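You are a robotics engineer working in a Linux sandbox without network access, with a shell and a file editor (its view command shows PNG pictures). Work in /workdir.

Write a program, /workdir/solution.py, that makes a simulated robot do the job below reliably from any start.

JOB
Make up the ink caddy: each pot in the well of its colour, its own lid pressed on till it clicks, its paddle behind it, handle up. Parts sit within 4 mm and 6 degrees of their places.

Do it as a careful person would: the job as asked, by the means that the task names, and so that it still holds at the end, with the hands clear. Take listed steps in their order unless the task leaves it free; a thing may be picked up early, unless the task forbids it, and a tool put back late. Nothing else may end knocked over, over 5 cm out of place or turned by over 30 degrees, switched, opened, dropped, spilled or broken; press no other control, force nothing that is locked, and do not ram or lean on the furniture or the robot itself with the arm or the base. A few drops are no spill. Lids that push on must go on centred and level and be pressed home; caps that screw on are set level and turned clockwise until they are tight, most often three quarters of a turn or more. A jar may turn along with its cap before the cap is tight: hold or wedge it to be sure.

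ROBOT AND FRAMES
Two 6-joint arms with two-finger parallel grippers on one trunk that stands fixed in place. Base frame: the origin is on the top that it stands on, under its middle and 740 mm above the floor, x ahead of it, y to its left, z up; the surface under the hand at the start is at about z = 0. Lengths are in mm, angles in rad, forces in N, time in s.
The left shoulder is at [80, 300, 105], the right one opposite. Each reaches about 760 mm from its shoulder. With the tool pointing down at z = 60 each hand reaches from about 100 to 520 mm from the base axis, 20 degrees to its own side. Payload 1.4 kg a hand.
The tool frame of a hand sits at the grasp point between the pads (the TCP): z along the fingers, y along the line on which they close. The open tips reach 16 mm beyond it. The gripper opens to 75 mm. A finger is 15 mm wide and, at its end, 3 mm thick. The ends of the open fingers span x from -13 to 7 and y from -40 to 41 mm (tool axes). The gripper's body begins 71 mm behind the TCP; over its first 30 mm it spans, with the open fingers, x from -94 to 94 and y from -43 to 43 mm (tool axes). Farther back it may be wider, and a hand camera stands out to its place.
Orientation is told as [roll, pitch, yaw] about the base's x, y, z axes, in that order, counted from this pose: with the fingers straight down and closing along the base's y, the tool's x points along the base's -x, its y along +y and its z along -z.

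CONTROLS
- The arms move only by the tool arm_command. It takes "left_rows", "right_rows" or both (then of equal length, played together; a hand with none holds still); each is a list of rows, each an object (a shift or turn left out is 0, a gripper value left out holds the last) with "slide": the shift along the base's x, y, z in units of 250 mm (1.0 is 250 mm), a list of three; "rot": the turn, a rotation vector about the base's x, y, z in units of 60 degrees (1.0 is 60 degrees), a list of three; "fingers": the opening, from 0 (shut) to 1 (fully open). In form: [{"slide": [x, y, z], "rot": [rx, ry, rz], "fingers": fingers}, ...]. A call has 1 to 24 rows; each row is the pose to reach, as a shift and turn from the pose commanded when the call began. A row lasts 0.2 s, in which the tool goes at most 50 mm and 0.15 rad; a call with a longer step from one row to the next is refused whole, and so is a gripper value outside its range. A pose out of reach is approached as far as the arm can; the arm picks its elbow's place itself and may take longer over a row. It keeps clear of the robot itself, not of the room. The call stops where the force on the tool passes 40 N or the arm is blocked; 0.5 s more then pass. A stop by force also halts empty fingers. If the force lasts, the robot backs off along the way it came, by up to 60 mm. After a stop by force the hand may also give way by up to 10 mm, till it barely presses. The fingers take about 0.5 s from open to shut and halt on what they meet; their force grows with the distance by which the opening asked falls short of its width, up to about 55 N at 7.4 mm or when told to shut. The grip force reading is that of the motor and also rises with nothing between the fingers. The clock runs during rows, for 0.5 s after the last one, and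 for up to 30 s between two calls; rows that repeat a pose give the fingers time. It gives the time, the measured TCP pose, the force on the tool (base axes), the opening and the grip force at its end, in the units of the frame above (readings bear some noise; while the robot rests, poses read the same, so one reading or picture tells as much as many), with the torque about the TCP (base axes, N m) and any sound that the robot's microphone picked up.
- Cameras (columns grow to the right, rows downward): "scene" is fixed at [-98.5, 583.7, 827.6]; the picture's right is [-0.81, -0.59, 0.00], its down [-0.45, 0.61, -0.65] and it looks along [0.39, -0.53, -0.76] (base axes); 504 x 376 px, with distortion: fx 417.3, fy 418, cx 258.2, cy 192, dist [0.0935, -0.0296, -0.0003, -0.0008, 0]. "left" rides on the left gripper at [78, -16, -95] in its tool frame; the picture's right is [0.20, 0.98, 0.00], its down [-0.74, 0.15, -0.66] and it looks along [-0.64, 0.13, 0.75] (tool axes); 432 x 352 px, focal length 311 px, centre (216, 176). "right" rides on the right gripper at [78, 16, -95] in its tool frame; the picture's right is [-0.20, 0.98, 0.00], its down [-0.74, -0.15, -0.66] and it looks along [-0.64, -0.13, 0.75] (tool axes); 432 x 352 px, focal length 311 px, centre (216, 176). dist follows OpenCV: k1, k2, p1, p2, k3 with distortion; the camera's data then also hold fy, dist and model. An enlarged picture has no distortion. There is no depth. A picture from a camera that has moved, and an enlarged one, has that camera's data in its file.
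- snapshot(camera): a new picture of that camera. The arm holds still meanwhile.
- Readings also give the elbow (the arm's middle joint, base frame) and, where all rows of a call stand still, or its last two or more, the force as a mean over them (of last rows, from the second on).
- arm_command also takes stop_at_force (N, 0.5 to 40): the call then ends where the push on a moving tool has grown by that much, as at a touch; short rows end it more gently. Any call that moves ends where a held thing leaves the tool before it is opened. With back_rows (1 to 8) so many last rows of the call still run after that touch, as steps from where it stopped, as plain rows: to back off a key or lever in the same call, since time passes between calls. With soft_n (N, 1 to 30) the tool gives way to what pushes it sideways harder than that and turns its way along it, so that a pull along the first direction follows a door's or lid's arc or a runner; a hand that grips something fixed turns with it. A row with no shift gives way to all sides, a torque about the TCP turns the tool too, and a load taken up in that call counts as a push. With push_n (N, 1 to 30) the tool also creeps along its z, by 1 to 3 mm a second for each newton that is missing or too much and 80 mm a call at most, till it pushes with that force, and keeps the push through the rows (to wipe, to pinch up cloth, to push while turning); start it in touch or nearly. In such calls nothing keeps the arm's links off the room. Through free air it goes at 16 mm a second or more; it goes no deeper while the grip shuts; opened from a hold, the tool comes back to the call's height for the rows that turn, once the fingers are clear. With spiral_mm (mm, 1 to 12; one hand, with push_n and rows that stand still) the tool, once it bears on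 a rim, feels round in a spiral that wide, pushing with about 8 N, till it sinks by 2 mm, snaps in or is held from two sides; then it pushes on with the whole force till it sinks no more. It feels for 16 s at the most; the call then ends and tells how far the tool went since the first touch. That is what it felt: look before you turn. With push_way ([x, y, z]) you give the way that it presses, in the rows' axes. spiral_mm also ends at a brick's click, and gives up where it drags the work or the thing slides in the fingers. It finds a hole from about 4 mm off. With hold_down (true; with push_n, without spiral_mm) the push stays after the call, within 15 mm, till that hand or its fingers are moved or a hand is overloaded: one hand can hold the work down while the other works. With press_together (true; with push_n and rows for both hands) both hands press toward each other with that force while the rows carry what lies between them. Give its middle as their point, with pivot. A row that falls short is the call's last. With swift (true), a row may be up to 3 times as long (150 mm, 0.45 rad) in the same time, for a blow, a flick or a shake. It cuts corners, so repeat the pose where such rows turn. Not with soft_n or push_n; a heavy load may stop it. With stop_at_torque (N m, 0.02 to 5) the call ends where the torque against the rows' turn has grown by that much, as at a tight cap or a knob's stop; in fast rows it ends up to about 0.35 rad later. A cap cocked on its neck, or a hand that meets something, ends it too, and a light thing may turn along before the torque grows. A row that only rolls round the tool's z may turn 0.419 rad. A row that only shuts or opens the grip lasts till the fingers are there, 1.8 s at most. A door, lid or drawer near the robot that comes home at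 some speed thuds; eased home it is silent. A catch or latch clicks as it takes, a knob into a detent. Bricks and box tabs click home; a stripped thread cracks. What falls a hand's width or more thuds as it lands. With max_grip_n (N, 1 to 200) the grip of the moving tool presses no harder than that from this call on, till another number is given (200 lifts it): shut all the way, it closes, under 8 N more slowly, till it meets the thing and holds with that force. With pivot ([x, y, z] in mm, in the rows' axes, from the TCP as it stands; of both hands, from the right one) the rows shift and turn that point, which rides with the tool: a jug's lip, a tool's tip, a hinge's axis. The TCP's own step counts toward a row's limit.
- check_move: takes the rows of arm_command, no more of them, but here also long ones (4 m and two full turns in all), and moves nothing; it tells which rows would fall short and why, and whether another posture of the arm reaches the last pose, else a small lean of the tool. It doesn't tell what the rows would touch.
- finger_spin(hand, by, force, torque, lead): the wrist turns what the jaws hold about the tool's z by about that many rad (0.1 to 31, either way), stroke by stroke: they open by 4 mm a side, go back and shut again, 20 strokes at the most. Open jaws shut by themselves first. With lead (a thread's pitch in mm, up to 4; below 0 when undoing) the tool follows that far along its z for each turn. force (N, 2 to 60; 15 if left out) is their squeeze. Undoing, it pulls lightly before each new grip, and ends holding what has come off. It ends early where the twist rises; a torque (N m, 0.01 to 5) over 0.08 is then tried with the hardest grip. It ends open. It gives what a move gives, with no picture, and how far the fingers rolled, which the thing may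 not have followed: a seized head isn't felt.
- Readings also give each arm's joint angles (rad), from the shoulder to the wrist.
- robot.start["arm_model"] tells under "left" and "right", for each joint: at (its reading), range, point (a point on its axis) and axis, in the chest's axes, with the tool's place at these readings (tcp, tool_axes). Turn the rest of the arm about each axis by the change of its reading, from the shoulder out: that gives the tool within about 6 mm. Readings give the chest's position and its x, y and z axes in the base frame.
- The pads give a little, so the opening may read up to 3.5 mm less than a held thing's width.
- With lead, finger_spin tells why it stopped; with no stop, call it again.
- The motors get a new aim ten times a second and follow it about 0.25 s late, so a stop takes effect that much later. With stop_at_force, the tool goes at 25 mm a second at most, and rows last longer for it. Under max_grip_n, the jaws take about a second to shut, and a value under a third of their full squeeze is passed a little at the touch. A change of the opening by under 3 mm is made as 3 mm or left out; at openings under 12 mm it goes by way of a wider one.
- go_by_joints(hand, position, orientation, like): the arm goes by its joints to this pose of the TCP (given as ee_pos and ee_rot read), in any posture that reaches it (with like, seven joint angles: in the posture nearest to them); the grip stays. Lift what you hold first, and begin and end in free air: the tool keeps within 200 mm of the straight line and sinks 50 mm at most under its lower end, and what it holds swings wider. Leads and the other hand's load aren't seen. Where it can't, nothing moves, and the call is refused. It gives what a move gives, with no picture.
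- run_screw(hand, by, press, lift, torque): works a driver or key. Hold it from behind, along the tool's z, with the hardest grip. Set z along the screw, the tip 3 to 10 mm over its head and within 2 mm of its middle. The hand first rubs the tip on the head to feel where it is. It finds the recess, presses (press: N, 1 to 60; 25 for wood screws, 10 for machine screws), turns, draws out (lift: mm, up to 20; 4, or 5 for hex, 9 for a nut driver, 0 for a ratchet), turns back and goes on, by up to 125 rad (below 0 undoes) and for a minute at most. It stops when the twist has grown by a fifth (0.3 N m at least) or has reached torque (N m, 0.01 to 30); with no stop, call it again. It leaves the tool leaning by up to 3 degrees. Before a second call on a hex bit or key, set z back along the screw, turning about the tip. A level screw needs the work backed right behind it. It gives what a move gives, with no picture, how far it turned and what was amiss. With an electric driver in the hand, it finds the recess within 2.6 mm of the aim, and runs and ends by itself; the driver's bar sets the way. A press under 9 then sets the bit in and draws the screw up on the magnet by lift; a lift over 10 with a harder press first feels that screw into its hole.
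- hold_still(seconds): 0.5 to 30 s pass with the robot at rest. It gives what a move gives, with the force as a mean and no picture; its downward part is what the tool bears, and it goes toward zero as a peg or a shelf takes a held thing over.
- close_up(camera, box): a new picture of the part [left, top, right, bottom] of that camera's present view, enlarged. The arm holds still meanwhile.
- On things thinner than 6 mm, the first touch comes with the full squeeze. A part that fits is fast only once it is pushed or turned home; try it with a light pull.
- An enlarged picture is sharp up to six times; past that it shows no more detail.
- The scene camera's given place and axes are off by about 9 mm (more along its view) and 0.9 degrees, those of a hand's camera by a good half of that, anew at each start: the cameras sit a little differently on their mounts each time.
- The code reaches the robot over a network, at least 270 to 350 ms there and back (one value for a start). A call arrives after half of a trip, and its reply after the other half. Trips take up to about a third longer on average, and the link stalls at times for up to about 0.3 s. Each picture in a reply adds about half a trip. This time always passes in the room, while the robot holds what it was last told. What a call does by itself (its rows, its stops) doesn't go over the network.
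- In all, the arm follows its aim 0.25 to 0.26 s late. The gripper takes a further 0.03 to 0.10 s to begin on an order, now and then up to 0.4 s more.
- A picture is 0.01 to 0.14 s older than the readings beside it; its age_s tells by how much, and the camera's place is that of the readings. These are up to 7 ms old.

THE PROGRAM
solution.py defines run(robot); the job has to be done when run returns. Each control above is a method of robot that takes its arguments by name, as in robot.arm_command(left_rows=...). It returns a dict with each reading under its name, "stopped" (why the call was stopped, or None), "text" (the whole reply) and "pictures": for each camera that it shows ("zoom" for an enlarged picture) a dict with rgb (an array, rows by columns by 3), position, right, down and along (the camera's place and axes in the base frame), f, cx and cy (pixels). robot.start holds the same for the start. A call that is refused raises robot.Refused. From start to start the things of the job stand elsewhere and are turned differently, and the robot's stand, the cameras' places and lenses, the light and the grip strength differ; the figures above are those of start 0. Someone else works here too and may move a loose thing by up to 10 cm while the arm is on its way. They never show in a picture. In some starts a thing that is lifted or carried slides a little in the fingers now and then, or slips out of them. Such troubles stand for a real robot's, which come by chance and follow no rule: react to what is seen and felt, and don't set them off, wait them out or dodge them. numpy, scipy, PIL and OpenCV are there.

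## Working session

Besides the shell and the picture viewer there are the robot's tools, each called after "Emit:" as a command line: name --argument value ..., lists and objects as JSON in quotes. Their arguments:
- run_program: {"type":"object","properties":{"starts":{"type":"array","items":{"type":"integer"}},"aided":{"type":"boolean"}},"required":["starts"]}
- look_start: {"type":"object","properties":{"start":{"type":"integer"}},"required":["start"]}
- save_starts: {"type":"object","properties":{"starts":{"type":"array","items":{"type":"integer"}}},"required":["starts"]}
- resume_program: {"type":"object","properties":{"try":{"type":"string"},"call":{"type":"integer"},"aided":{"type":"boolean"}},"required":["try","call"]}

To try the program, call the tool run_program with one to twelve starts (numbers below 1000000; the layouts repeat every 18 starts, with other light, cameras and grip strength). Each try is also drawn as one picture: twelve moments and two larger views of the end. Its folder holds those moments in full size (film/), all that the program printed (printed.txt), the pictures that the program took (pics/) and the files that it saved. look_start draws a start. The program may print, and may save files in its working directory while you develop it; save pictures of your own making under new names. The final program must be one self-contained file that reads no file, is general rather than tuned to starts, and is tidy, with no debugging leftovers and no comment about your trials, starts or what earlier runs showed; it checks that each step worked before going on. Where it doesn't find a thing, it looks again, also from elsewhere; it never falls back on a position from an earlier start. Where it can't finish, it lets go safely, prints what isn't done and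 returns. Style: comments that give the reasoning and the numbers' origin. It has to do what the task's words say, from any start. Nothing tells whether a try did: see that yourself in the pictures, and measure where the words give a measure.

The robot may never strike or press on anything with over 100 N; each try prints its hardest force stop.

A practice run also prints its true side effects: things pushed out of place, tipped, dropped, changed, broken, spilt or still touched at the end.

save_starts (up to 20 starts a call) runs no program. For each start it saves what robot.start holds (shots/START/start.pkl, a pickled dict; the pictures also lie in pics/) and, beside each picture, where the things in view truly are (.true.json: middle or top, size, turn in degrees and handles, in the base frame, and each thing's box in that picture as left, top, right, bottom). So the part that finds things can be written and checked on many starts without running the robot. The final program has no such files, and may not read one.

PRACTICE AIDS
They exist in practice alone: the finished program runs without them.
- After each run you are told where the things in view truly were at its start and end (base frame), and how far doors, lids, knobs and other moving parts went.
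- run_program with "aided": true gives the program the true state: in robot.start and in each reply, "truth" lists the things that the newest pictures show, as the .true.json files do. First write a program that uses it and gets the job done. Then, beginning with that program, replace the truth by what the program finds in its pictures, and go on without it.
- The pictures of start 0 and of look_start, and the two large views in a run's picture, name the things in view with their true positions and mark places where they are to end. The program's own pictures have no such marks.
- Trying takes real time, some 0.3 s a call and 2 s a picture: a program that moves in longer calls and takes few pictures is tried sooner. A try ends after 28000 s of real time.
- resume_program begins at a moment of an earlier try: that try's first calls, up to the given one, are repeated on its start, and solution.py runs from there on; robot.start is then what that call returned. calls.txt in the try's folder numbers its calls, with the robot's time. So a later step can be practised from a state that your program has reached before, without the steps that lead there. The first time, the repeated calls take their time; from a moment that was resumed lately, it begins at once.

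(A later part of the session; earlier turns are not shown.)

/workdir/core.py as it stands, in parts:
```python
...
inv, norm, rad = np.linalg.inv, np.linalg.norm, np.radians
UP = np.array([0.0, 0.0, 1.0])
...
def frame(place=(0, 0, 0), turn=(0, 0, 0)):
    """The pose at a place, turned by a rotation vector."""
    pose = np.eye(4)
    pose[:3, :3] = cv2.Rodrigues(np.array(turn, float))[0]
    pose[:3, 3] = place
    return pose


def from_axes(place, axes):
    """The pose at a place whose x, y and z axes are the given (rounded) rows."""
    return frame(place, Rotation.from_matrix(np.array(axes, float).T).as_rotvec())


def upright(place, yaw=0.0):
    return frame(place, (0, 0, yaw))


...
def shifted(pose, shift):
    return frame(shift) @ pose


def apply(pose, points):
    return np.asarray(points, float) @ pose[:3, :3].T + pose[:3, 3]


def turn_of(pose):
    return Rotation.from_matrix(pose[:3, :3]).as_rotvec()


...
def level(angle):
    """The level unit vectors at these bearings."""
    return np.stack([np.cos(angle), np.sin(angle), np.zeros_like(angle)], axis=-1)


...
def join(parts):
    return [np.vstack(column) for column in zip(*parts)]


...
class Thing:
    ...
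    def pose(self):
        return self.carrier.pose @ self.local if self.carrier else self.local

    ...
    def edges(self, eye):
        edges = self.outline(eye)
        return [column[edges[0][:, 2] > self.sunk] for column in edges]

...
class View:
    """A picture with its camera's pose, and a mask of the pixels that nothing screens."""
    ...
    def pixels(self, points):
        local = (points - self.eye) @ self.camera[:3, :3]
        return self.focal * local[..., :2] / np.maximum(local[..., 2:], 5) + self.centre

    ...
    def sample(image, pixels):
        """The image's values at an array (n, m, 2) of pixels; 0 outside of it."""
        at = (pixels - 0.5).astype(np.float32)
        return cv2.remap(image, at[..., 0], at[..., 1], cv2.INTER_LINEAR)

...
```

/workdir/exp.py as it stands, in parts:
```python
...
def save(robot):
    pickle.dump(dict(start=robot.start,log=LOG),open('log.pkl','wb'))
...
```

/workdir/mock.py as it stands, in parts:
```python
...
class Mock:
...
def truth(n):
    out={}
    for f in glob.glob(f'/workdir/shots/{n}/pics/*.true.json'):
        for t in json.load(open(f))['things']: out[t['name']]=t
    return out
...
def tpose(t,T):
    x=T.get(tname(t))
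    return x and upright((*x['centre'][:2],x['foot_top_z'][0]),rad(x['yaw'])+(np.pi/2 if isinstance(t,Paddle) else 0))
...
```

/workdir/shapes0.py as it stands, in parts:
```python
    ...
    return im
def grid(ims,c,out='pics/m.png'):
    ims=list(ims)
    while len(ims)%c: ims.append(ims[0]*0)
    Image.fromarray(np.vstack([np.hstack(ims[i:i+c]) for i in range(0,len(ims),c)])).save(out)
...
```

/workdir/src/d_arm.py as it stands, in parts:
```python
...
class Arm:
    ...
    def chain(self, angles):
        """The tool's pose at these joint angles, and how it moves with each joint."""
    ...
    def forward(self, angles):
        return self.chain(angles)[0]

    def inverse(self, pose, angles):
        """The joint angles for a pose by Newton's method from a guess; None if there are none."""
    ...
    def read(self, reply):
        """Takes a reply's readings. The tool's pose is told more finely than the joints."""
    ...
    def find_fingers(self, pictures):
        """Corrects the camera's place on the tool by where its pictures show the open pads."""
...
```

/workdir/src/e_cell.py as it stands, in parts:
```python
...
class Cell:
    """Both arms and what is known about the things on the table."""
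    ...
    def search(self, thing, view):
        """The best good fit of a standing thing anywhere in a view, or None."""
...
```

Emit:
run_program --starts '[1,4,7]'

```text
start 1: the program ran to its end; ended at 109 s after 62 calls; force stops 0; side effects: none; picture: runs/012_start1/film.png
truly, at the start (base frame, mm): ink caddy middle [308.0, -19.0, 25.0], turned -90.0 degrees; blue ink pot middle [383.0, 342.0, 35.0], turned -73.0 degrees; blue ink paddle middle [412.0, -366.0, 59.0], turned -90.0 degrees; yellow ink pot middle [234.0, 358.0, 35.0], turned 33.0 degrees; yellow ink paddle middle [412.0, -228.0, 59.0], turned -90.0 degrees; red ink pot middle [336.0, 408.0, 35.0], turned -46.0 degrees; red ink paddle middle [412.0, -320.0, 59.0], turned -90.0 degrees; white ink pot middle [391.0, 266.0, 35.0], turned -73.0 degrees; white ink paddle middle [415.0, -412.0, 59.0], turned -90.0 degrees; black ink pot middle [281.0, 264.0, 35.0], turned -73.0 degrees; black ink paddle middle [412.0, -273.0, 59.0], turned -90.0 degrees; blue pot lid middle [331.0, -398.0, 16.0], turned -90.0 degrees; yellow pot lid middle [331.0, -242.0, 16.0], turned -90.0 degrees; red pot lid middle [251.0, -280.0, 16.0], turned -90.0 degrees; white pot lid middle [331.0, -320.0, 16.0], turned -90.0 degrees; black pot lid middle [242.0, -379.0, 16.0], turned -23.0 degrees
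truly, at the end (base frame, mm): ink caddy middle [308.0, -19.0, 25.0], turned -90.0 degrees; blue ink pot middle [383.0, 342.0, 35.0], turned -73.0 degrees; blue ink paddle middle [412.0, -366.0, 59.0], turned -90.0 degrees; yellow ink pot middle [234.0, 358.0, 35.0], turned 33.0 degrees; yellow ink paddle middle [412.0, -228.0, 59.0], turned -90.0 degrees; red ink pot middle [336.0, 408.0, 35.0], turned -46.0 degrees; red ink paddle middle [412.0, -320.0, 59.0], turned -90.0 degrees; white ink pot middle [391.0, 266.0, 35.0], turned -73.0 degrees; white ink paddle middle [415.0, -412.0, 59.0], turned -90.0 degrees; black ink pot middle [281.0, 264.0, 35.0], turned -73.0 degrees; black ink paddle middle [412.0, -273.0, 59.0], turned -90.0 degrees; blue pot lid middle [331.0, -398.0, 16.0], turned -90.0 degrees; yellow pot lid middle [331.0, -242.0, 16.0], turned -90.0 degrees; red pot lid middle [251.0, -280.0, 16.0], turned -90.0 degrees; white pot lid middle [331.0, -320.0, 16.0], turned -90.0 degrees; black pot lid middle [242.0, -379.0, 16.0], turned -23.0 degrees
left [0.77 0.39 0.69 0.63 0.95 0.9  0.73] [ 0.   -0.3  -0.38 -2.06 -0.49  2.5 ] [ 69.83 -16.7  -92.32] [317.56 -20.09] -90.1 3.1
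right [0.58 0.99 1.1  0.91 0.94 0.71 0.72] [ 0.   -0.85  1.92  3.54  2.16  0.1 ] [ 84.64  19.28 -93.51] [289.71 -26.69] -90.4 3.8

start 4: the program ran to its end; ended at 118 s after 64 calls; force stops 0; side effects: none; picture: runs/012_start4/film.png
truly, at the start (base frame, mm): ink caddy middle [372.0, -2.0, 25.0], turned 85.0 degrees; blue ink pot middle [379.0, 324.0, 35.0], turned -114.0 degrees; blue ink paddle middle [396.0, -379.0, 59.0], turned -94.0 degrees; yellow ink pot middle [287.0, 413.0, 35.0], turned -114.0 degrees; yellow ink paddle middle [405.0, -241.0, 59.0], turned -94.0 degrees; red ink pot middle [395.0, 398.0, 35.0], turned -114.0 degrees; red ink paddle middle [398.0, -333.0, 59.0], turned -94.0 degrees; white ink pot middle [334.0, 261.0, 35.0], turned -114.0 degrees; white ink paddle middle [393.0, -424.0, 59.0], turned -94.0 degrees; black ink pot middle [251.0, 331.0, 35.0], turned -114.0 degrees; black ink paddle middle [402.0, -287.0, 59.0], turned -94.0 degrees; blue pot lid middle [313.0, -405.0, 16.0], turned -94.0 degrees; yellow pot lid middle [323.0, -250.0, 16.0], turned -94.0 degrees; red pot lid middle [238.0, -294.0, 16.0], turned -97.0 degrees; white pot lid middle [318.0, -327.0, 16.0], turned -94.0 degrees; black pot lid middle [232.0, -374.0, 16.0], turned 134.0 degrees
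truly, at the end (base frame, mm): ink caddy middle [372.0, -2.0, 25.0], turned 85.0 degrees; blue ink pot middle [379.0, 324.0, 35.0], turned -114.0 degrees; blue ink paddle middle [396.0, -379.0, 59.0], turned -94.0 degrees; yellow ink pot middle [287.0, 413.0, 35.0], turned -114.0 degrees; yellow ink paddle middle [405.0, -241.0, 59.0], turned -94.0 degrees; red ink pot middle [395.0, 398.0, 35.0], turned -114.0 degrees; red ink paddle middle [398.0, -333.0, 59.0], turned -94.0 degrees; white ink pot middle [334.0, 261.0, 35.0], turned -114.0 degrees; white ink paddle middle [393.0, -424.0, 59.0], turned -94.0 degrees; black ink pot middle [251.0, 331.0, 35.0], turned -114.0 degrees; black ink paddle middle [402.0, -287.0, 59.0], turned -94.0 degrees; blue pot lid middle [313.0, -405.0, 16.0], turned -94.0 degrees; yellow pot lid middle [323.0, -250.0, 16.0], turned -94.0 degrees; red pot lid middle [238.0, -294.0, 16.0], turned -97.0 degrees; white pot lid middle [318.0, -327.0, 16.0], turned -94.0 degrees; black pot lid middle [232.0, -374.0, 16.0], turned 134.0 degrees
left [0.96 0.8  0.6  0.51 0.81 0.64 0.9 ] [ 0.   -0.97  1.33 -2.49  0.78  1.74] [ 79.43 -15.77 -92.7 ] [380.27   2.07] 84.5 3.7
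right [1.12 0.79 0.57 0.83 0.99 0.91 0.77] [ 0.   -0.86  1.85  1.73  3.03  0.02] [ 73.82  15.29 -86.1 ] [363.89 -12.88] 83.8 2.2

start 7: the program ran to its end; ended at 114 s after 62 calls; force stops 0; side effects: none; picture: runs/012_start7/film.png
truly, at the start (base frame, mm): ink caddy middle [366.0, -37.0, 25.0], turned -95.0 degrees; blue ink pot middle [403.0, 308.0, 35.0], turned -104.0 degrees; blue ink paddle middle [385.0, -435.0, 59.0], turned -91.0 degrees; yellow ink pot middle [298.0, 381.0, 35.0], turned -104.0 degrees; yellow ink paddle middle [387.0, -297.0, 59.0], turned -91.0 degrees; red ink pot middle [407.0, 384.0, 35.0], turned -104.0 degrees; red ink paddle middle [385.0, -389.0, 59.0], turned -91.0 degrees; white ink pot middle [370.0, 239.0, 35.0], turned -104.0 degrees; white ink paddle middle [384.0, -481.0, 59.0], turned -91.0 degrees; black ink pot middle [268.0, 309.0, 35.0], turned -85.0 degrees; black ink paddle middle [386.0, -343.0, 59.0], turned -91.0 degrees; blue pot lid middle [303.0, -466.0, 16.0], turned -91.0 degrees; yellow pot lid middle [305.0, -310.0, 16.0], turned -91.0 degrees; red pot lid middle [225.0, -347.0, 16.0], turned -91.0 degrees; white pot lid middle [304.0, -388.0, 16.0], turned -91.0 degrees; black pot lid middle [223.0, -427.0, 16.0], turned -91.0 degrees
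truly, at the end (base frame, mm): ink caddy middle [366.0, -37.0, 25.0], turned -95.0 degrees; blue ink pot middle [403.0, 308.0, 35.0], turned -104.0 degrees; blue ink paddle middle [385.0, -435.0, 59.0], turned -91.0 degrees; yellow ink pot middle [298.0, 381.0, 35.0], turned -104.0 degrees; yellow ink paddle middle [387.0, -297.0, 59.0], turned -91.0 degrees; red ink pot middle [407.0, 384.0, 35.0], turned -104.0 degrees; red ink paddle middle [385.0, -389.0, 59.0], turned -91.0 degrees; white ink pot middle [370.0, 239.0, 35.0], turned -104.0 degrees; white ink paddle middle [384.0, -481.0, 59.0], turned -91.0 degrees; black ink pot middle [268.0, 309.0, 35.0], turned -85.0 degrees; black ink paddle middle [386.0, -343.0, 59.0], turned -91.0 degrees; blue pot lid middle [303.0, -466.0, 16.0], turned -91.0 degrees; yellow pot lid middle [305.0, -310.0, 16.0], turned -91.0 degrees; red pot lid middle [225.0, -347.0, 16.0], turned -91.0 degrees; white pot lid middle [304.0, -388.0, 16.0], turned -91.0 degrees; black pot lid middle [223.0, -427.0, 16.0], turned -91.0 degrees
left [1.24 1.1  0.66 0.44 0.76 0.71 0.95] [ 0.   -0.43  0.5  -2.99  2.08  0.48] [ 74.36 -18.61 -88.59] [380.96 -28.85] -94.5 2.2
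right [0.97 0.71 0.71 0.65 1.03 0.6  1.14] [ 0.   -0.66  1.38  1.   -1.72  0.7 ] [ 78.01  14.36 -96.15] [355.81 -34.86] -94.2 4.3
```

```bash
cd /workdir; cat > t3.py <<'EOF'
from mock import *
import sys,time
from PIL import Image
ims=[]
for d in sys.argv[1:]:
    D=pickle.load(open(f'runs/{d}/survey.pkl','rb'));n=int(d.split('start')[1])%18;T=truth(n)
    r=Mock(n);r.start=D['start'];c=Cell(r);t0=time.time()
    for k,w in enumerate(D['views']):
        v=View(w['pic'],w['camera']);v.open=w['open'].astype('f');im=(255*v.rgb**.7*(.6+.4*v.open[...,None])).astype('uint8');out=[]
        for t in c.pots+c.lids+c.paddles:
            P=tpose(t,T);t.sunk=31 if isinstance(t,Paddle) else -1
            f=c.search(t,v);px=v.pixels(apply(P,[[0,0,t.height*.6]]))[None];vis=v.sample(v.open,px)[0,0]>.5
            if f:
                e=f.pose[:3,3]-P[:3,3]
                out.append(f"{t.colour[:3]}{type(t).__name__[:3]}{'' if norm(e)<35 else '!FALSE'} {f.share:.1f}/{f.resemblance:.1f} {e[0]:.0f},{e[1]:.0f},{e[2]:.0f}")
                for u in v.pixels(apply(f.pose,t.edges(apply(inv(f.pose),v.eye))[0])): cv2.circle(im,tuple(np.clip(u,-9,999).astype(int)),0,(0,255,0),-1)
            elif vis: out.append(f"[miss {t}]")
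        if k%6 in (1,2,3): print(n,k,' | '.join(out));ims.append(im)
        elif any('FALSE' in o for o in out): print(n,k,[o for o in out if 'FALSE' in o])
    print(time.time()-t0)
Image.fromarray(np.vstack([np.hstack(ims[i:i+3]) for i in range(0,min(12,len(ims)),3)])).save('pics/m.png')
EOF
python3 t3.py 012_start1 012_start4 012_start7 2>&1 | tail -40
```

```text
1 0 ['blaLid!FALSE 0.6/0.4 253,7,0']
1 1 bluPot 0.7/0.5 15,-2,-7 | yelPot 0.9/0.6 9,-3,-1 | whiPot 0.7/0.8 7,-3,1 | blaPot 0.8/0.3 9,-3,0 | blaLid!FALSE 0.7/0.5 75,634,-0
1 2 bluPot 0.8/0.3 10,-3,-1 | [miss red pot] | bluLid!FALSE 0.7/0.6 91,744,0
1 3 bluPot 0.8/0.4 11,-4,-2 | redPot 0.8/0.4 9,-4,0 | bluLid!FALSE 0.7/0.4 104,734,1 | redLid!FALSE 0.8/0.4 127,695,-0 | whiLid!FALSE 0.6/0.3 66,660,-0
1 5 ['bluLid!FALSE 0.9/0.4 121,746,-0', 'redLid!FALSE 0.9/0.4 145,707,-0', 'blaLid!FALSE 0.6/0.4 91,635,-0']
1 6 ['bluLid!FALSE 0.8/0.4 89,831,1', 'yelLid!FALSE 0.6/0.3 275,261,0', 'blaLid!FALSE 0.6/0.3 28,644,0']
1 7 bluLid 0.9/0.8 -24,-7,-1 | yelLid 0.9/0.8 -21,-7,-7 | redLid 0.8/0.8 -24,-7,-2 | whiLid 0.8/0.9 -25,-7,-1 | blaLid 0.9/0.9 -24,-7,-1 | bluPad 0.8/1.0 -27,-6,-1 | redPad 0.8/1.0 -31,-8,-1 | blaPad 0.9/0.8 -34,-8,-1
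1 8 bluLid 0.9/1.0 -24,-8,-1 | yelLid 0.8/0.5 -25,-8,-0 | whiLid 0.9/0.7 -24,-8,-1 | bluPad 0.9/1.0 -27,-8,-1 | yelPad 0.6/1.0 -31,-10,-1 | redPad 0.7/1.0 -31,-7,-0 | [miss white paddle]
1 9 bluLid 0.9/1.0 -25,-6,-1 | whiLid 0.9/0.7 -26,-6,-2 | blaLid 0.8/0.4 -25,-6,-1 | redPad 0.8/0.4 -30,-7,-0 | whiPad 0.9/0.4 -33,-4,0
1 11 ['redPad!FALSE 0.8/1.0 -35,-6,-1']
7.705082893371582
4 0 ['yelPad!FALSE 0.7/0.5 -26,47,0']
4 1 bluPot 0.8/0.8 7,2,-10 | yelPot 0.7/0.8 6,5,-8 | redPot 0.7/0.4 9,5,-9 | whiPot 0.7/0.6 0,2,-1 | blaPot 0.8/0.8 4,3,-7 | bluLid!FALSE 0.7/0.5 118,739,-9
4 2 bluPot 0.8/0.8 4,2,-7 | yelPot 0.8/0.7 3,3,-3 | redPot 0.7/0.4 2,2,-2 | whiPot 0.6/0.5 3,3,-3 | bluLid!FALSE 0.6/0.6 95,734,-0 | yelLid!FALSE 0.7/0.5 -22,686,1 | redLid!FALSE 0.6/0.4 190,712,-0
4 3 bluPot 0.8/0.6 4,-2,-10 | yelPot 0.7/0.7 4,0,-8
4 4 ['yelLid!FALSE 0.7/0.5 -24,670,-1']
4 5 ['bluLid!FALSE 0.8/0.4 135,737,-9', 'redLid!FALSE 0.8/0.3 231,716,-9', 'blaLid!FALSE 0.6/0.5 56,716,-0']
4 7 bluLid 0.9/0.8 -18,-9,-1 | yelLid 0.7/0.9 -13,-9,-8 | redLid 0.8/0.5 -13,-9,-8 | whiLid 0.9/0.7 -17,-10,-2 | blaLid 0.9/0.6 -17,-8,-2 | bluPad 0.9/0.5 -25,-6,-0 | yelPad 0.7/0.8 -27,-13,-0 | redPad 0.6/1.0 -22,-9,-1 | blaPad 0.9/0.9 -22,-11,-1
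4 8 bluLid 0.8/0.8 -18,-9,-2 | [miss yellow lid] | [miss white lid] | bluPad 0.8/0.7 -20,-9,-0 | [miss yellow paddle] | redPad 0.7/1.0 -22,-9,-0 | blaPad 0.9/0.8 -17,-10,-1
4 9 bluLid 0.9/1.0 -19,-8,-2 | whiLid 0.9/0.4 -19,-9,-3 | [miss black lid] | redPad 0.8/0.3 -23,-8,-0 | [miss white paddle]
4 11 ['yelPad!FALSE 0.8/1.0 -33,-12,-0', 'blaPad!FALSE 0.8/0.7 -36,-10,-1']
7.99448299407959
7 0 ['blaLid!FALSE 0.6/0.4 278,-65,0']
7 1 bluPot 0.7/0.5 5,7,-3 | [miss yellow pot] | redPot 0.7/0.5 12,10,-9 | [miss black pot] | bluLid!FALSE 0.7/0.6 164,788,-9 | redLid!FALSE 0.8/0.4 236,758,0
7 2 bluPot 0.7/0.5 7,8,-2 | yelPot 0.7/0.5 7,7,-2 | redPot 0.7/0.4 11,10,-8 | whiPot 0.6/0.8 12,7,-10 | bluLid!FALSE 0.7/0.7 147,785,-8 | redLid!FALSE 0.6/0.4 228,759,-1
7 3 bluPot 0.8/0.3 8,6,-8 | yelPot 0.6/0.5 5,4,-2
7 4 ['redLid!FALSE 0.6/0.3 204,738,-1']
7 5 ['bluLid!FALSE 0.8/0.4 162,787,0', 'redLid!FALSE 0.7/0.3 261,762,-9', 'blaLid!FALSE 0.7/0.5 99,749,-9']
7 7 bluLid 0.8/1.0 -6,-2,-8 | yelLid 0.7/1.0 -13,2,-1 | redLid 0.9/0.6 -12,2,-1 | whiLid 0.8/0.7 -11,3,-2 | [miss black lid] | [miss yellow paddle] | redPad 0.9/0.4 -22,8,0 | [miss black paddle]
7 8 [miss blue lid] | [miss yellow lid] | whiLid 0.9/0.5 -11,3,-1 | yelPad 0.6/0.8 -16,3,-0 | [miss red paddle] | whiPad 0.7/0.6 -13,9,0 | blaPad 0.6/0.7 -13,4,-0
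7 9 bluLid 0.8/1.0 -9,3,-8 | yelLid 0.9/0.4 -12,5,-9 | whiLid 0.8/0.9 -13,5,-2 | blaLid 0.7/0.6 -12,5,-1 | bluPad 0.6/1.0 -21,9,-1 | whiPad 0.7/0.7 -19,11,-0 | [miss black paddle]
7 11 ['whiPad!FALSE 0.6/0.3 75,210,-0']
8.014312267303467
```

View /workdir/pics/m.png

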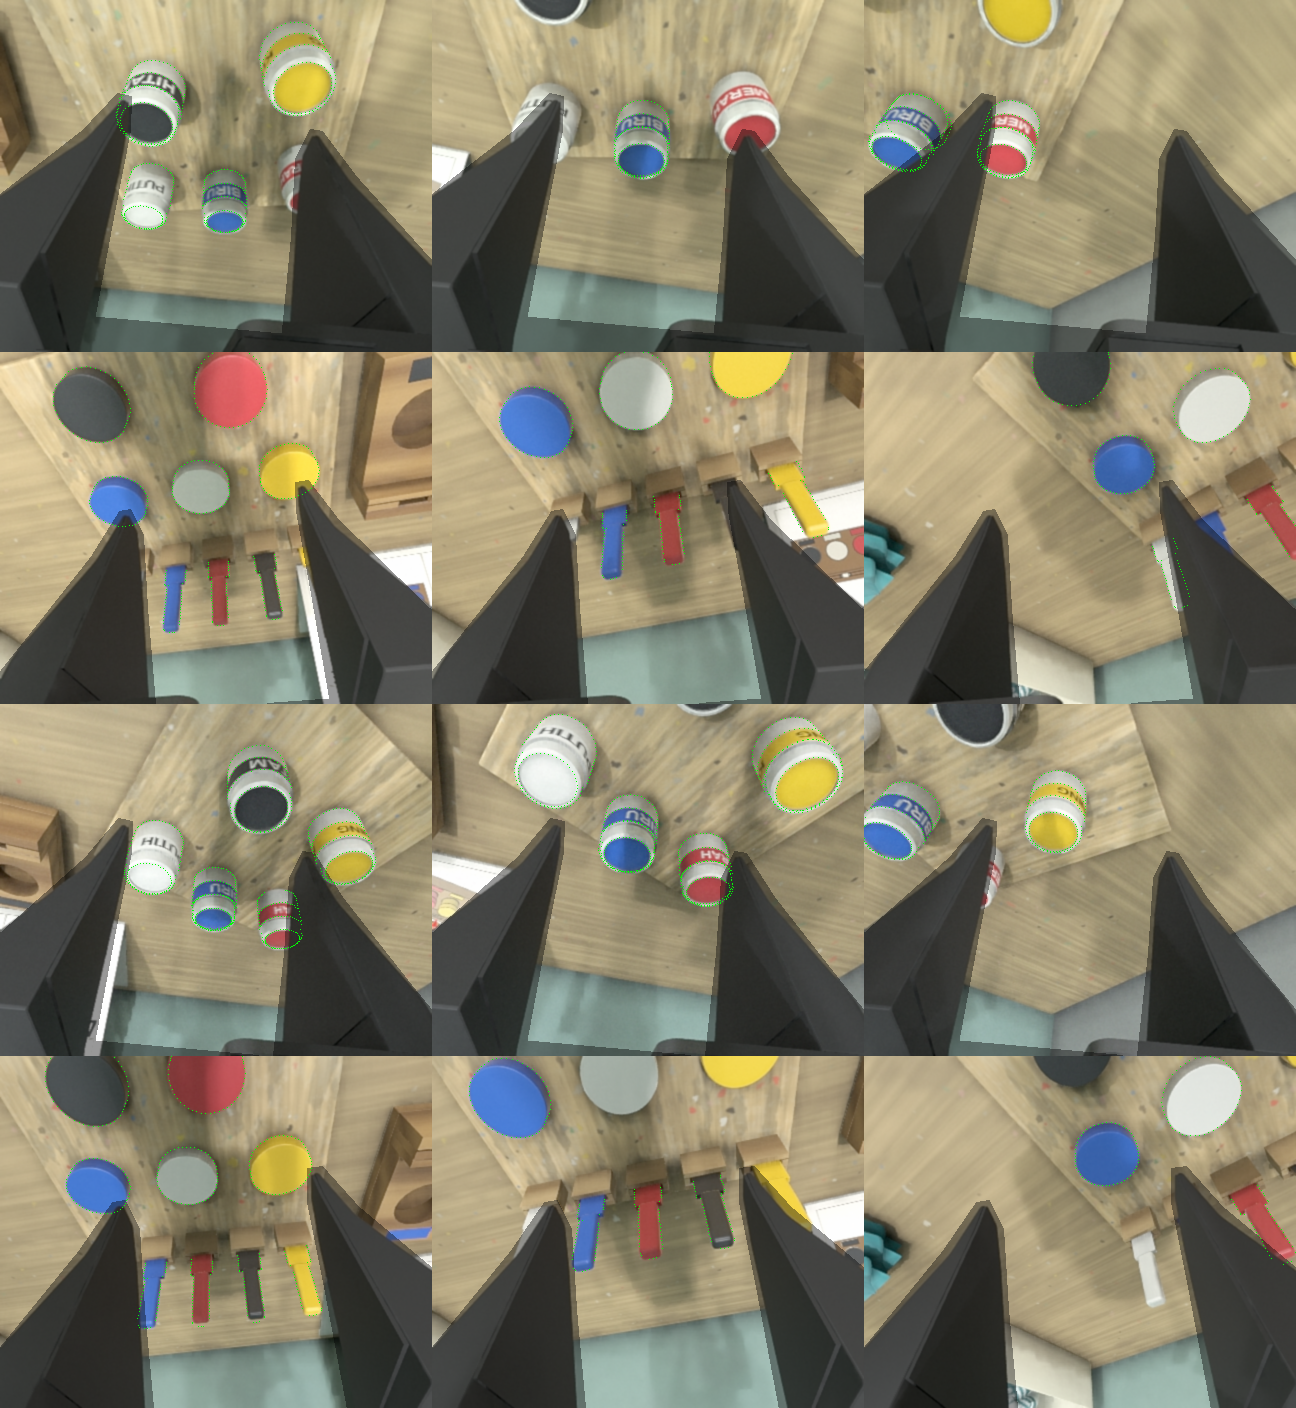

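```bash
cd /workdir; cat > fit4.py <<'EOF'
from mock import *
V,g=pickle.load(open('V2.pkl','rb'))
def camof(p): return from_axes(p['position'],[p['right'],p['down'],p['along']])
def M(R,t):
    T=np.eye(4);T[:3,:3]=R;T[:3,3]=t;return T
sets=[]
for s in (0,3,4):
  st=pickle.load(open(f'runs/005_start{s}/log.pkl','rb'))['start'];r=Mock(s);r.start=st;c=Cell(r)
  for a in c.arms:
    W=[v for v in V if v['s']==s and v['e']['side']==a.side and v['n']>.7]
    a.find_fingers([v['p'] for v in W[::3]])
    rows=[]
    for v in W:
        e=v['e'];q=a.inverse(M(e['R'],e['p']),e['q']);P,J=a.chain(q)
        rows.append(dict(q=q,P=P,J=J,way=np.sign(e['cq']-e['q']),C=M(v['Rc'],v['tc']),cam=M(v['R'],v['t'])))
    sets.append((s,a,rows))
def levers(a,q):
    turn,shift,piv,ax=np.eye(3),np.zeros(3),[],[]
    for p,x,t in zip(a.pivots,a.axes,q-a.rest):
        piv.append(turn@p+shift);ax.append(turn@x);turn=turn@cv2.Rodrigues(x*t)[0];shift=piv[-1]-turn@p
    hand=apply(a.forward(q),(0,0,-100));L=lambda v,j:-np.cross(ax[j],v)[2]/200
    return L(piv[2]-piv[1],1),L(piv[3]-piv[2],1),L(hand-piv[3],1),L(hand-piv[4],4)
for s,a,rows in sets:
    for w in rows: w['L']=levers(a,w['q'])
def run(terms,show=True):
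    ng=12
    def res(x):
        G=x[:ng];out=[]
        for i,(s,a,rows) in enumerate(sets):
            y=x[ng+i*18:ng+i*18+18];cd=x[ng+108+3*(i//2):][:3]
            for w in rows:
                u,f,h,h5=w['L'];dq=y[:6].copy()
                if 'sag' in terms: dq+=np.array([0,G[0]*u+G[1]*(f+h),G[2]*(f+h),G[3]*h,G[4]*h5,0])
                if 'play' in terms: dq+=G[5]*w['way']
                if 'gain' in terms: dq+=y[12:18]*(w['q']-a.rest)
                pred=a.forward(w['q']+rad(dq))@frame(y[9:12],rad(y[6:9]))@a.untried_mount
                obs=w['C']@upright((cd[0],cd[1],0),rad(cd[2]))@w['cam']
                A=np.array([0,0,130.]);out.append(np.r_[np.degrees(turn_of(obs@inv(pred)))/.2,(apply(obs,A)-apply(pred,A))/.6])
        return np.array(out)
    sp=np.r_[[3]*ng,np.tile([2,2,2,3,3,3,.5,.5,.5,1,1,1]+[1]*6,6),[.4,.4,.3]*3]
    r=least_squares(lambda x:np.r_[res(x).ravel(),x/sp],np.zeros(len(sp)),max_nfev=6)
    E=res(r.x);print(terms,'deg',E[:,:3].std(0)*.2,'mm',E[:,3:].std(0)*.6,'G',r.x[:6],'caddy',r.x[-9:])
    if show: print(r.x[ng:ng+108].reshape(6,18)[:,:18 if 'gain' in terms else 12].round(1))
run(());run(('sag','play'));run(('sag','play','gain'))
EOF
time python3 fit4.py 2>&1 | tail -30
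```

```text
() deg [0.24 0.18 0.12] mm [0.79 1.2  1.12] G [0. 0. 0. 0. 0. 0.] caddy [ 0.35 -1.97 -0.62  0.09 -0.3  -0.58 -1.88 -0.45 -1.23]
[[-0.3  1.2 -1.1  1.3 -0.  -3.2 -0.2  0.3  0.2 -0.5 -0.4 -1.5]
 [-0.6  1.2 -0.9  2.3  1.1 -1.5  0.4 -0.1 -0.2 -1.   0.8 -1.4]
 [ 0.4  0.5 -0.3 -0.1  0.6 -2.7  0.3  0.   0.2 -0.2 -0.8 -0.4]
 [ 0.1  0.8 -1.1  0.9  0.2 -3.9  0.6  0.7 -0.3 -0.9  0.9 -0.6]
 [ 1.2 -1.2  1.7 -2.4  0.8  2.1  0.1 -0.3  0.  -0.1 -0.4 -0.4]
 [-0.   1.7 -1.9  2.5  3.   0.2  0.2  0.1 -0.1 -0.5  0.8 -1.5]]
('sag', 'play') deg [0.19 0.2  0.13] mm [0.77 0.81 0.86] G [-0.11  0.36  0.7   0.69  0.28 -0.07] caddy [ 0.22 -1.41 -0.62  0.13  0.15 -0.6  -1.83 -0.96 -1.19]
[[-0.3  0.8 -2.1  1.5 -0.1 -3.2 -0.2  0.3  0.2 -0.6 -0.4 -0.7]
 [-0.7  0.9 -2.   2.5  1.1 -1.5  0.4 -0.1 -0.2 -1.1  0.7 -0.6]
 [ 0.4  0.2 -1.4  0.1  0.5 -2.8  0.2  0.1  0.2 -0.2 -0.7  0.4]
 [-0.   0.6 -2.2  1.2  0.2 -3.9  0.7  0.7 -0.3 -0.6  0.8  0.3]
 [ 1.1 -1.4  0.5 -2.1  0.7  2.1  0.1 -0.3 -0.  -0.1 -0.3  0.4]
 [-0.   1.4 -3.   2.7  2.9  0.1  0.2  0.1 -0.1 -0.6  0.7 -0.6]]
('sag', 'play', 'gain') deg [0.19 0.2  0.14] mm [0.6  0.65 0.55] G [-0.11  0.33  0.79  0.69  0.15 -0.07] caddy [ 0.06 -0.96 -0.61 -0.06  0.28 -0.63 -0.44 -0.61 -1.22]
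[[-0.1  1.  -2.4  1.7 -0.1 -3.3 -0.3  0.2  0.1 -0.8 -0.3 -0.6 -0.4 -0.2  0.3 -0.  -0.   0.1]
 [-0.3  1.1 -2.4  2.8  1.1 -1.6  0.4 -0.2 -0.2 -1.3  0.6 -0.4 -0.6 -0.4  0.3 -0.2 -0.3  0. ]
 [ 0.3  0.2 -1.5  0.1  0.5 -2.8  0.3  0.   0.2 -0.3 -0.8  0.2  0.  -0.   0.   0.1 -0.1  0. ]
 [ 0.6  0.6 -2.2  1.2  0.2 -3.9  0.6  0.7 -0.2 -0.9  0.7 -0.1 -0.7  0.4  0.6  0.5  0.7  0.3]
 [ 0.1 -2.2  1.3 -2.8  0.8  2.   0.1 -0.   0.  -0.2 -0.5  0.3  1.3  1.  -0.9 -0.1  0.1  0. ]
 [ 0.8  1.9 -3.7  3.2  2.8  0.3  0.3  0.  -0.1 -0.4  0.5 -0.3 -1.  -0.4  0.8  0.1  1.1  0.2]]
real	0m28.553s
user	0m30.207s
sys	0m0.119s
```

```bash
cd /workdir; python3 - <<'EOF'
s=open('fit4.py').read()
s=s.replace("                obs=w['C']","                if 'lam' in terms: pred=shifted(pred,-w['J'][:3,3]*rad(y[3])*G[6]-w['J'][:3,4]*rad(y[4])*G[7])\n                if 'base' in terms: pred=shifted(pred,y[12:15]*5)\n                if 'radial' in terms: pred=shifted(pred,y[12]*5*level(-w['q'][0]+a.rest[0])+y[13]*5*UP)\n                obs=w['C']")
s=s.replace("np.tile([2,2,2,3,3,3","np.tile([.7,.7,.7,3,3,3").replace("r.x[:6],'caddy'","r.x[:8],'cost',round(r.cost),'caddy'").replace("18 if 'gain' in terms else 12","15")
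s=s[:s.index("run(());")]+"run(('sag','play'),0);run(('sag','play','lam'));run(('sag','play','base'));run(('sag','play','radial'),0)\n"
open('fit4.py','w').write(s)
EOF
time python3 fit4.py 2>&1 | tail -30
```

```text
('sag', 'play') deg [0.19 0.22 0.13] mm [0.75 0.83 0.83] G [-0.11  0.84 -0.19  1.21  0.2  -0.07 -0.    0.  ] cost 322 caddy [ 0.23 -1.54 -0.62  0.16  0.09 -0.6  -2.01 -1.   -1.2 ]
('sag', 'play', 'lam') deg [0.23 0.24 0.13] mm [1.03 0.94 0.84] G [-0.07  0.46  0.15  0.86  0.66 -0.08  0.5   0.16] cost 408 caddy [-0.04 -0.81 -0.47  0.02 -0.35 -0.58 -0.44 -0.33 -1.15]
[[-0.3 -0.1 -0.4  1.   0.1 -1.9 -0.1  0.6  1.4 -0.2  0.3 -0.3  0.   0.   0. ]
 [-0.7 -0.3  0.1  1.8  1.1 -1.1  0.4  0.2 -0.8 -0.2 -0.1 -0.5 -0.  -0.  -0. ]
 [ 0.4 -0.1 -0.5 -0.1  0.5 -1.6  0.2  0.1  1.3 -0.1  0.1 -0.1 -0.  -0.  -0. ]
 [ 0.1 -0.2 -0.5  0.7  0.4 -2.3  0.5  0.8 -1.8 -0.3 -0.3 -0.2 -0.  -0.  -0. ]
 [ 1.  -0.6 -0.3 -1.5  0.4  1.2 -0.1 -0.6 -0.7  0.1 -0.5  0.2 -0.   0.  -0. ]
 [-0.1 -0.1 -0.3  1.7  2.4  0.   0.7  0.4 -0.1 -0.2  0.2 -0.5  0.   0.  -0. ]]
('sag', 'play', 'base') deg [0.16 0.17 0.12] mm [0.52 0.44 0.52] G [ 0.18  0.25  0.58  1.23  0.34 -0.06  0.    0.  ] cost 147 caddy [-0.01 -0.08 -0.23 -0.02  0.01 -0.25 -0.02 -0.05 -0.44]
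[[-0.5 -0.4 -0.5  1.3 -0.1 -3.1 -0.2  0.2  0.1 -0.6 -0.  -0.3  0.8 -0.9 -0. ]
 [-0.  -0.5 -0.5  2.6  1.1 -1.3  0.4 -0.2 -0.1 -1.1  0.4 -0.5  1.8  0.2 -0.4]
 [-0.6 -0.3 -0.5 -0.1  0.6 -3.4  0.5  0.   0.2 -0.5 -0.6 -0.2 -0.8 -1.4 -0. ]
 [-0.1 -0.3 -0.5  0.7  0.3 -4.4  0.5  0.6 -0.2 -0.8  0.5  0.2  0.3  0.7  0.2]
 [-0.3 -0.2 -0.7 -2.5  0.7  1.5  0.2  0.   0.1 -0.5 -0.6 -0.4 -2.8 -0.2  0.4]
 [ 0.4 -0.3 -0.5  2.4  3.  -0.2 -0.  -0.1 -0.1 -0.6  0.3 -0.5  1.4  1.1 -0.1]]
('sag', 'play', 'radial') deg [0.18 0.21 0.12] mm [0.76 0.78 0.62] G [-0.2   1.02 -0.37  1.25  0.28 -0.07  0.   -0.  ] cost 256 caddy [ 0.45 -0.66 -0.26  0.16  0.03 -0.82 -1.16 -0.13 -1.04]
real	0m39.518s
user	0m41.399s
sys	0m0.134s
```

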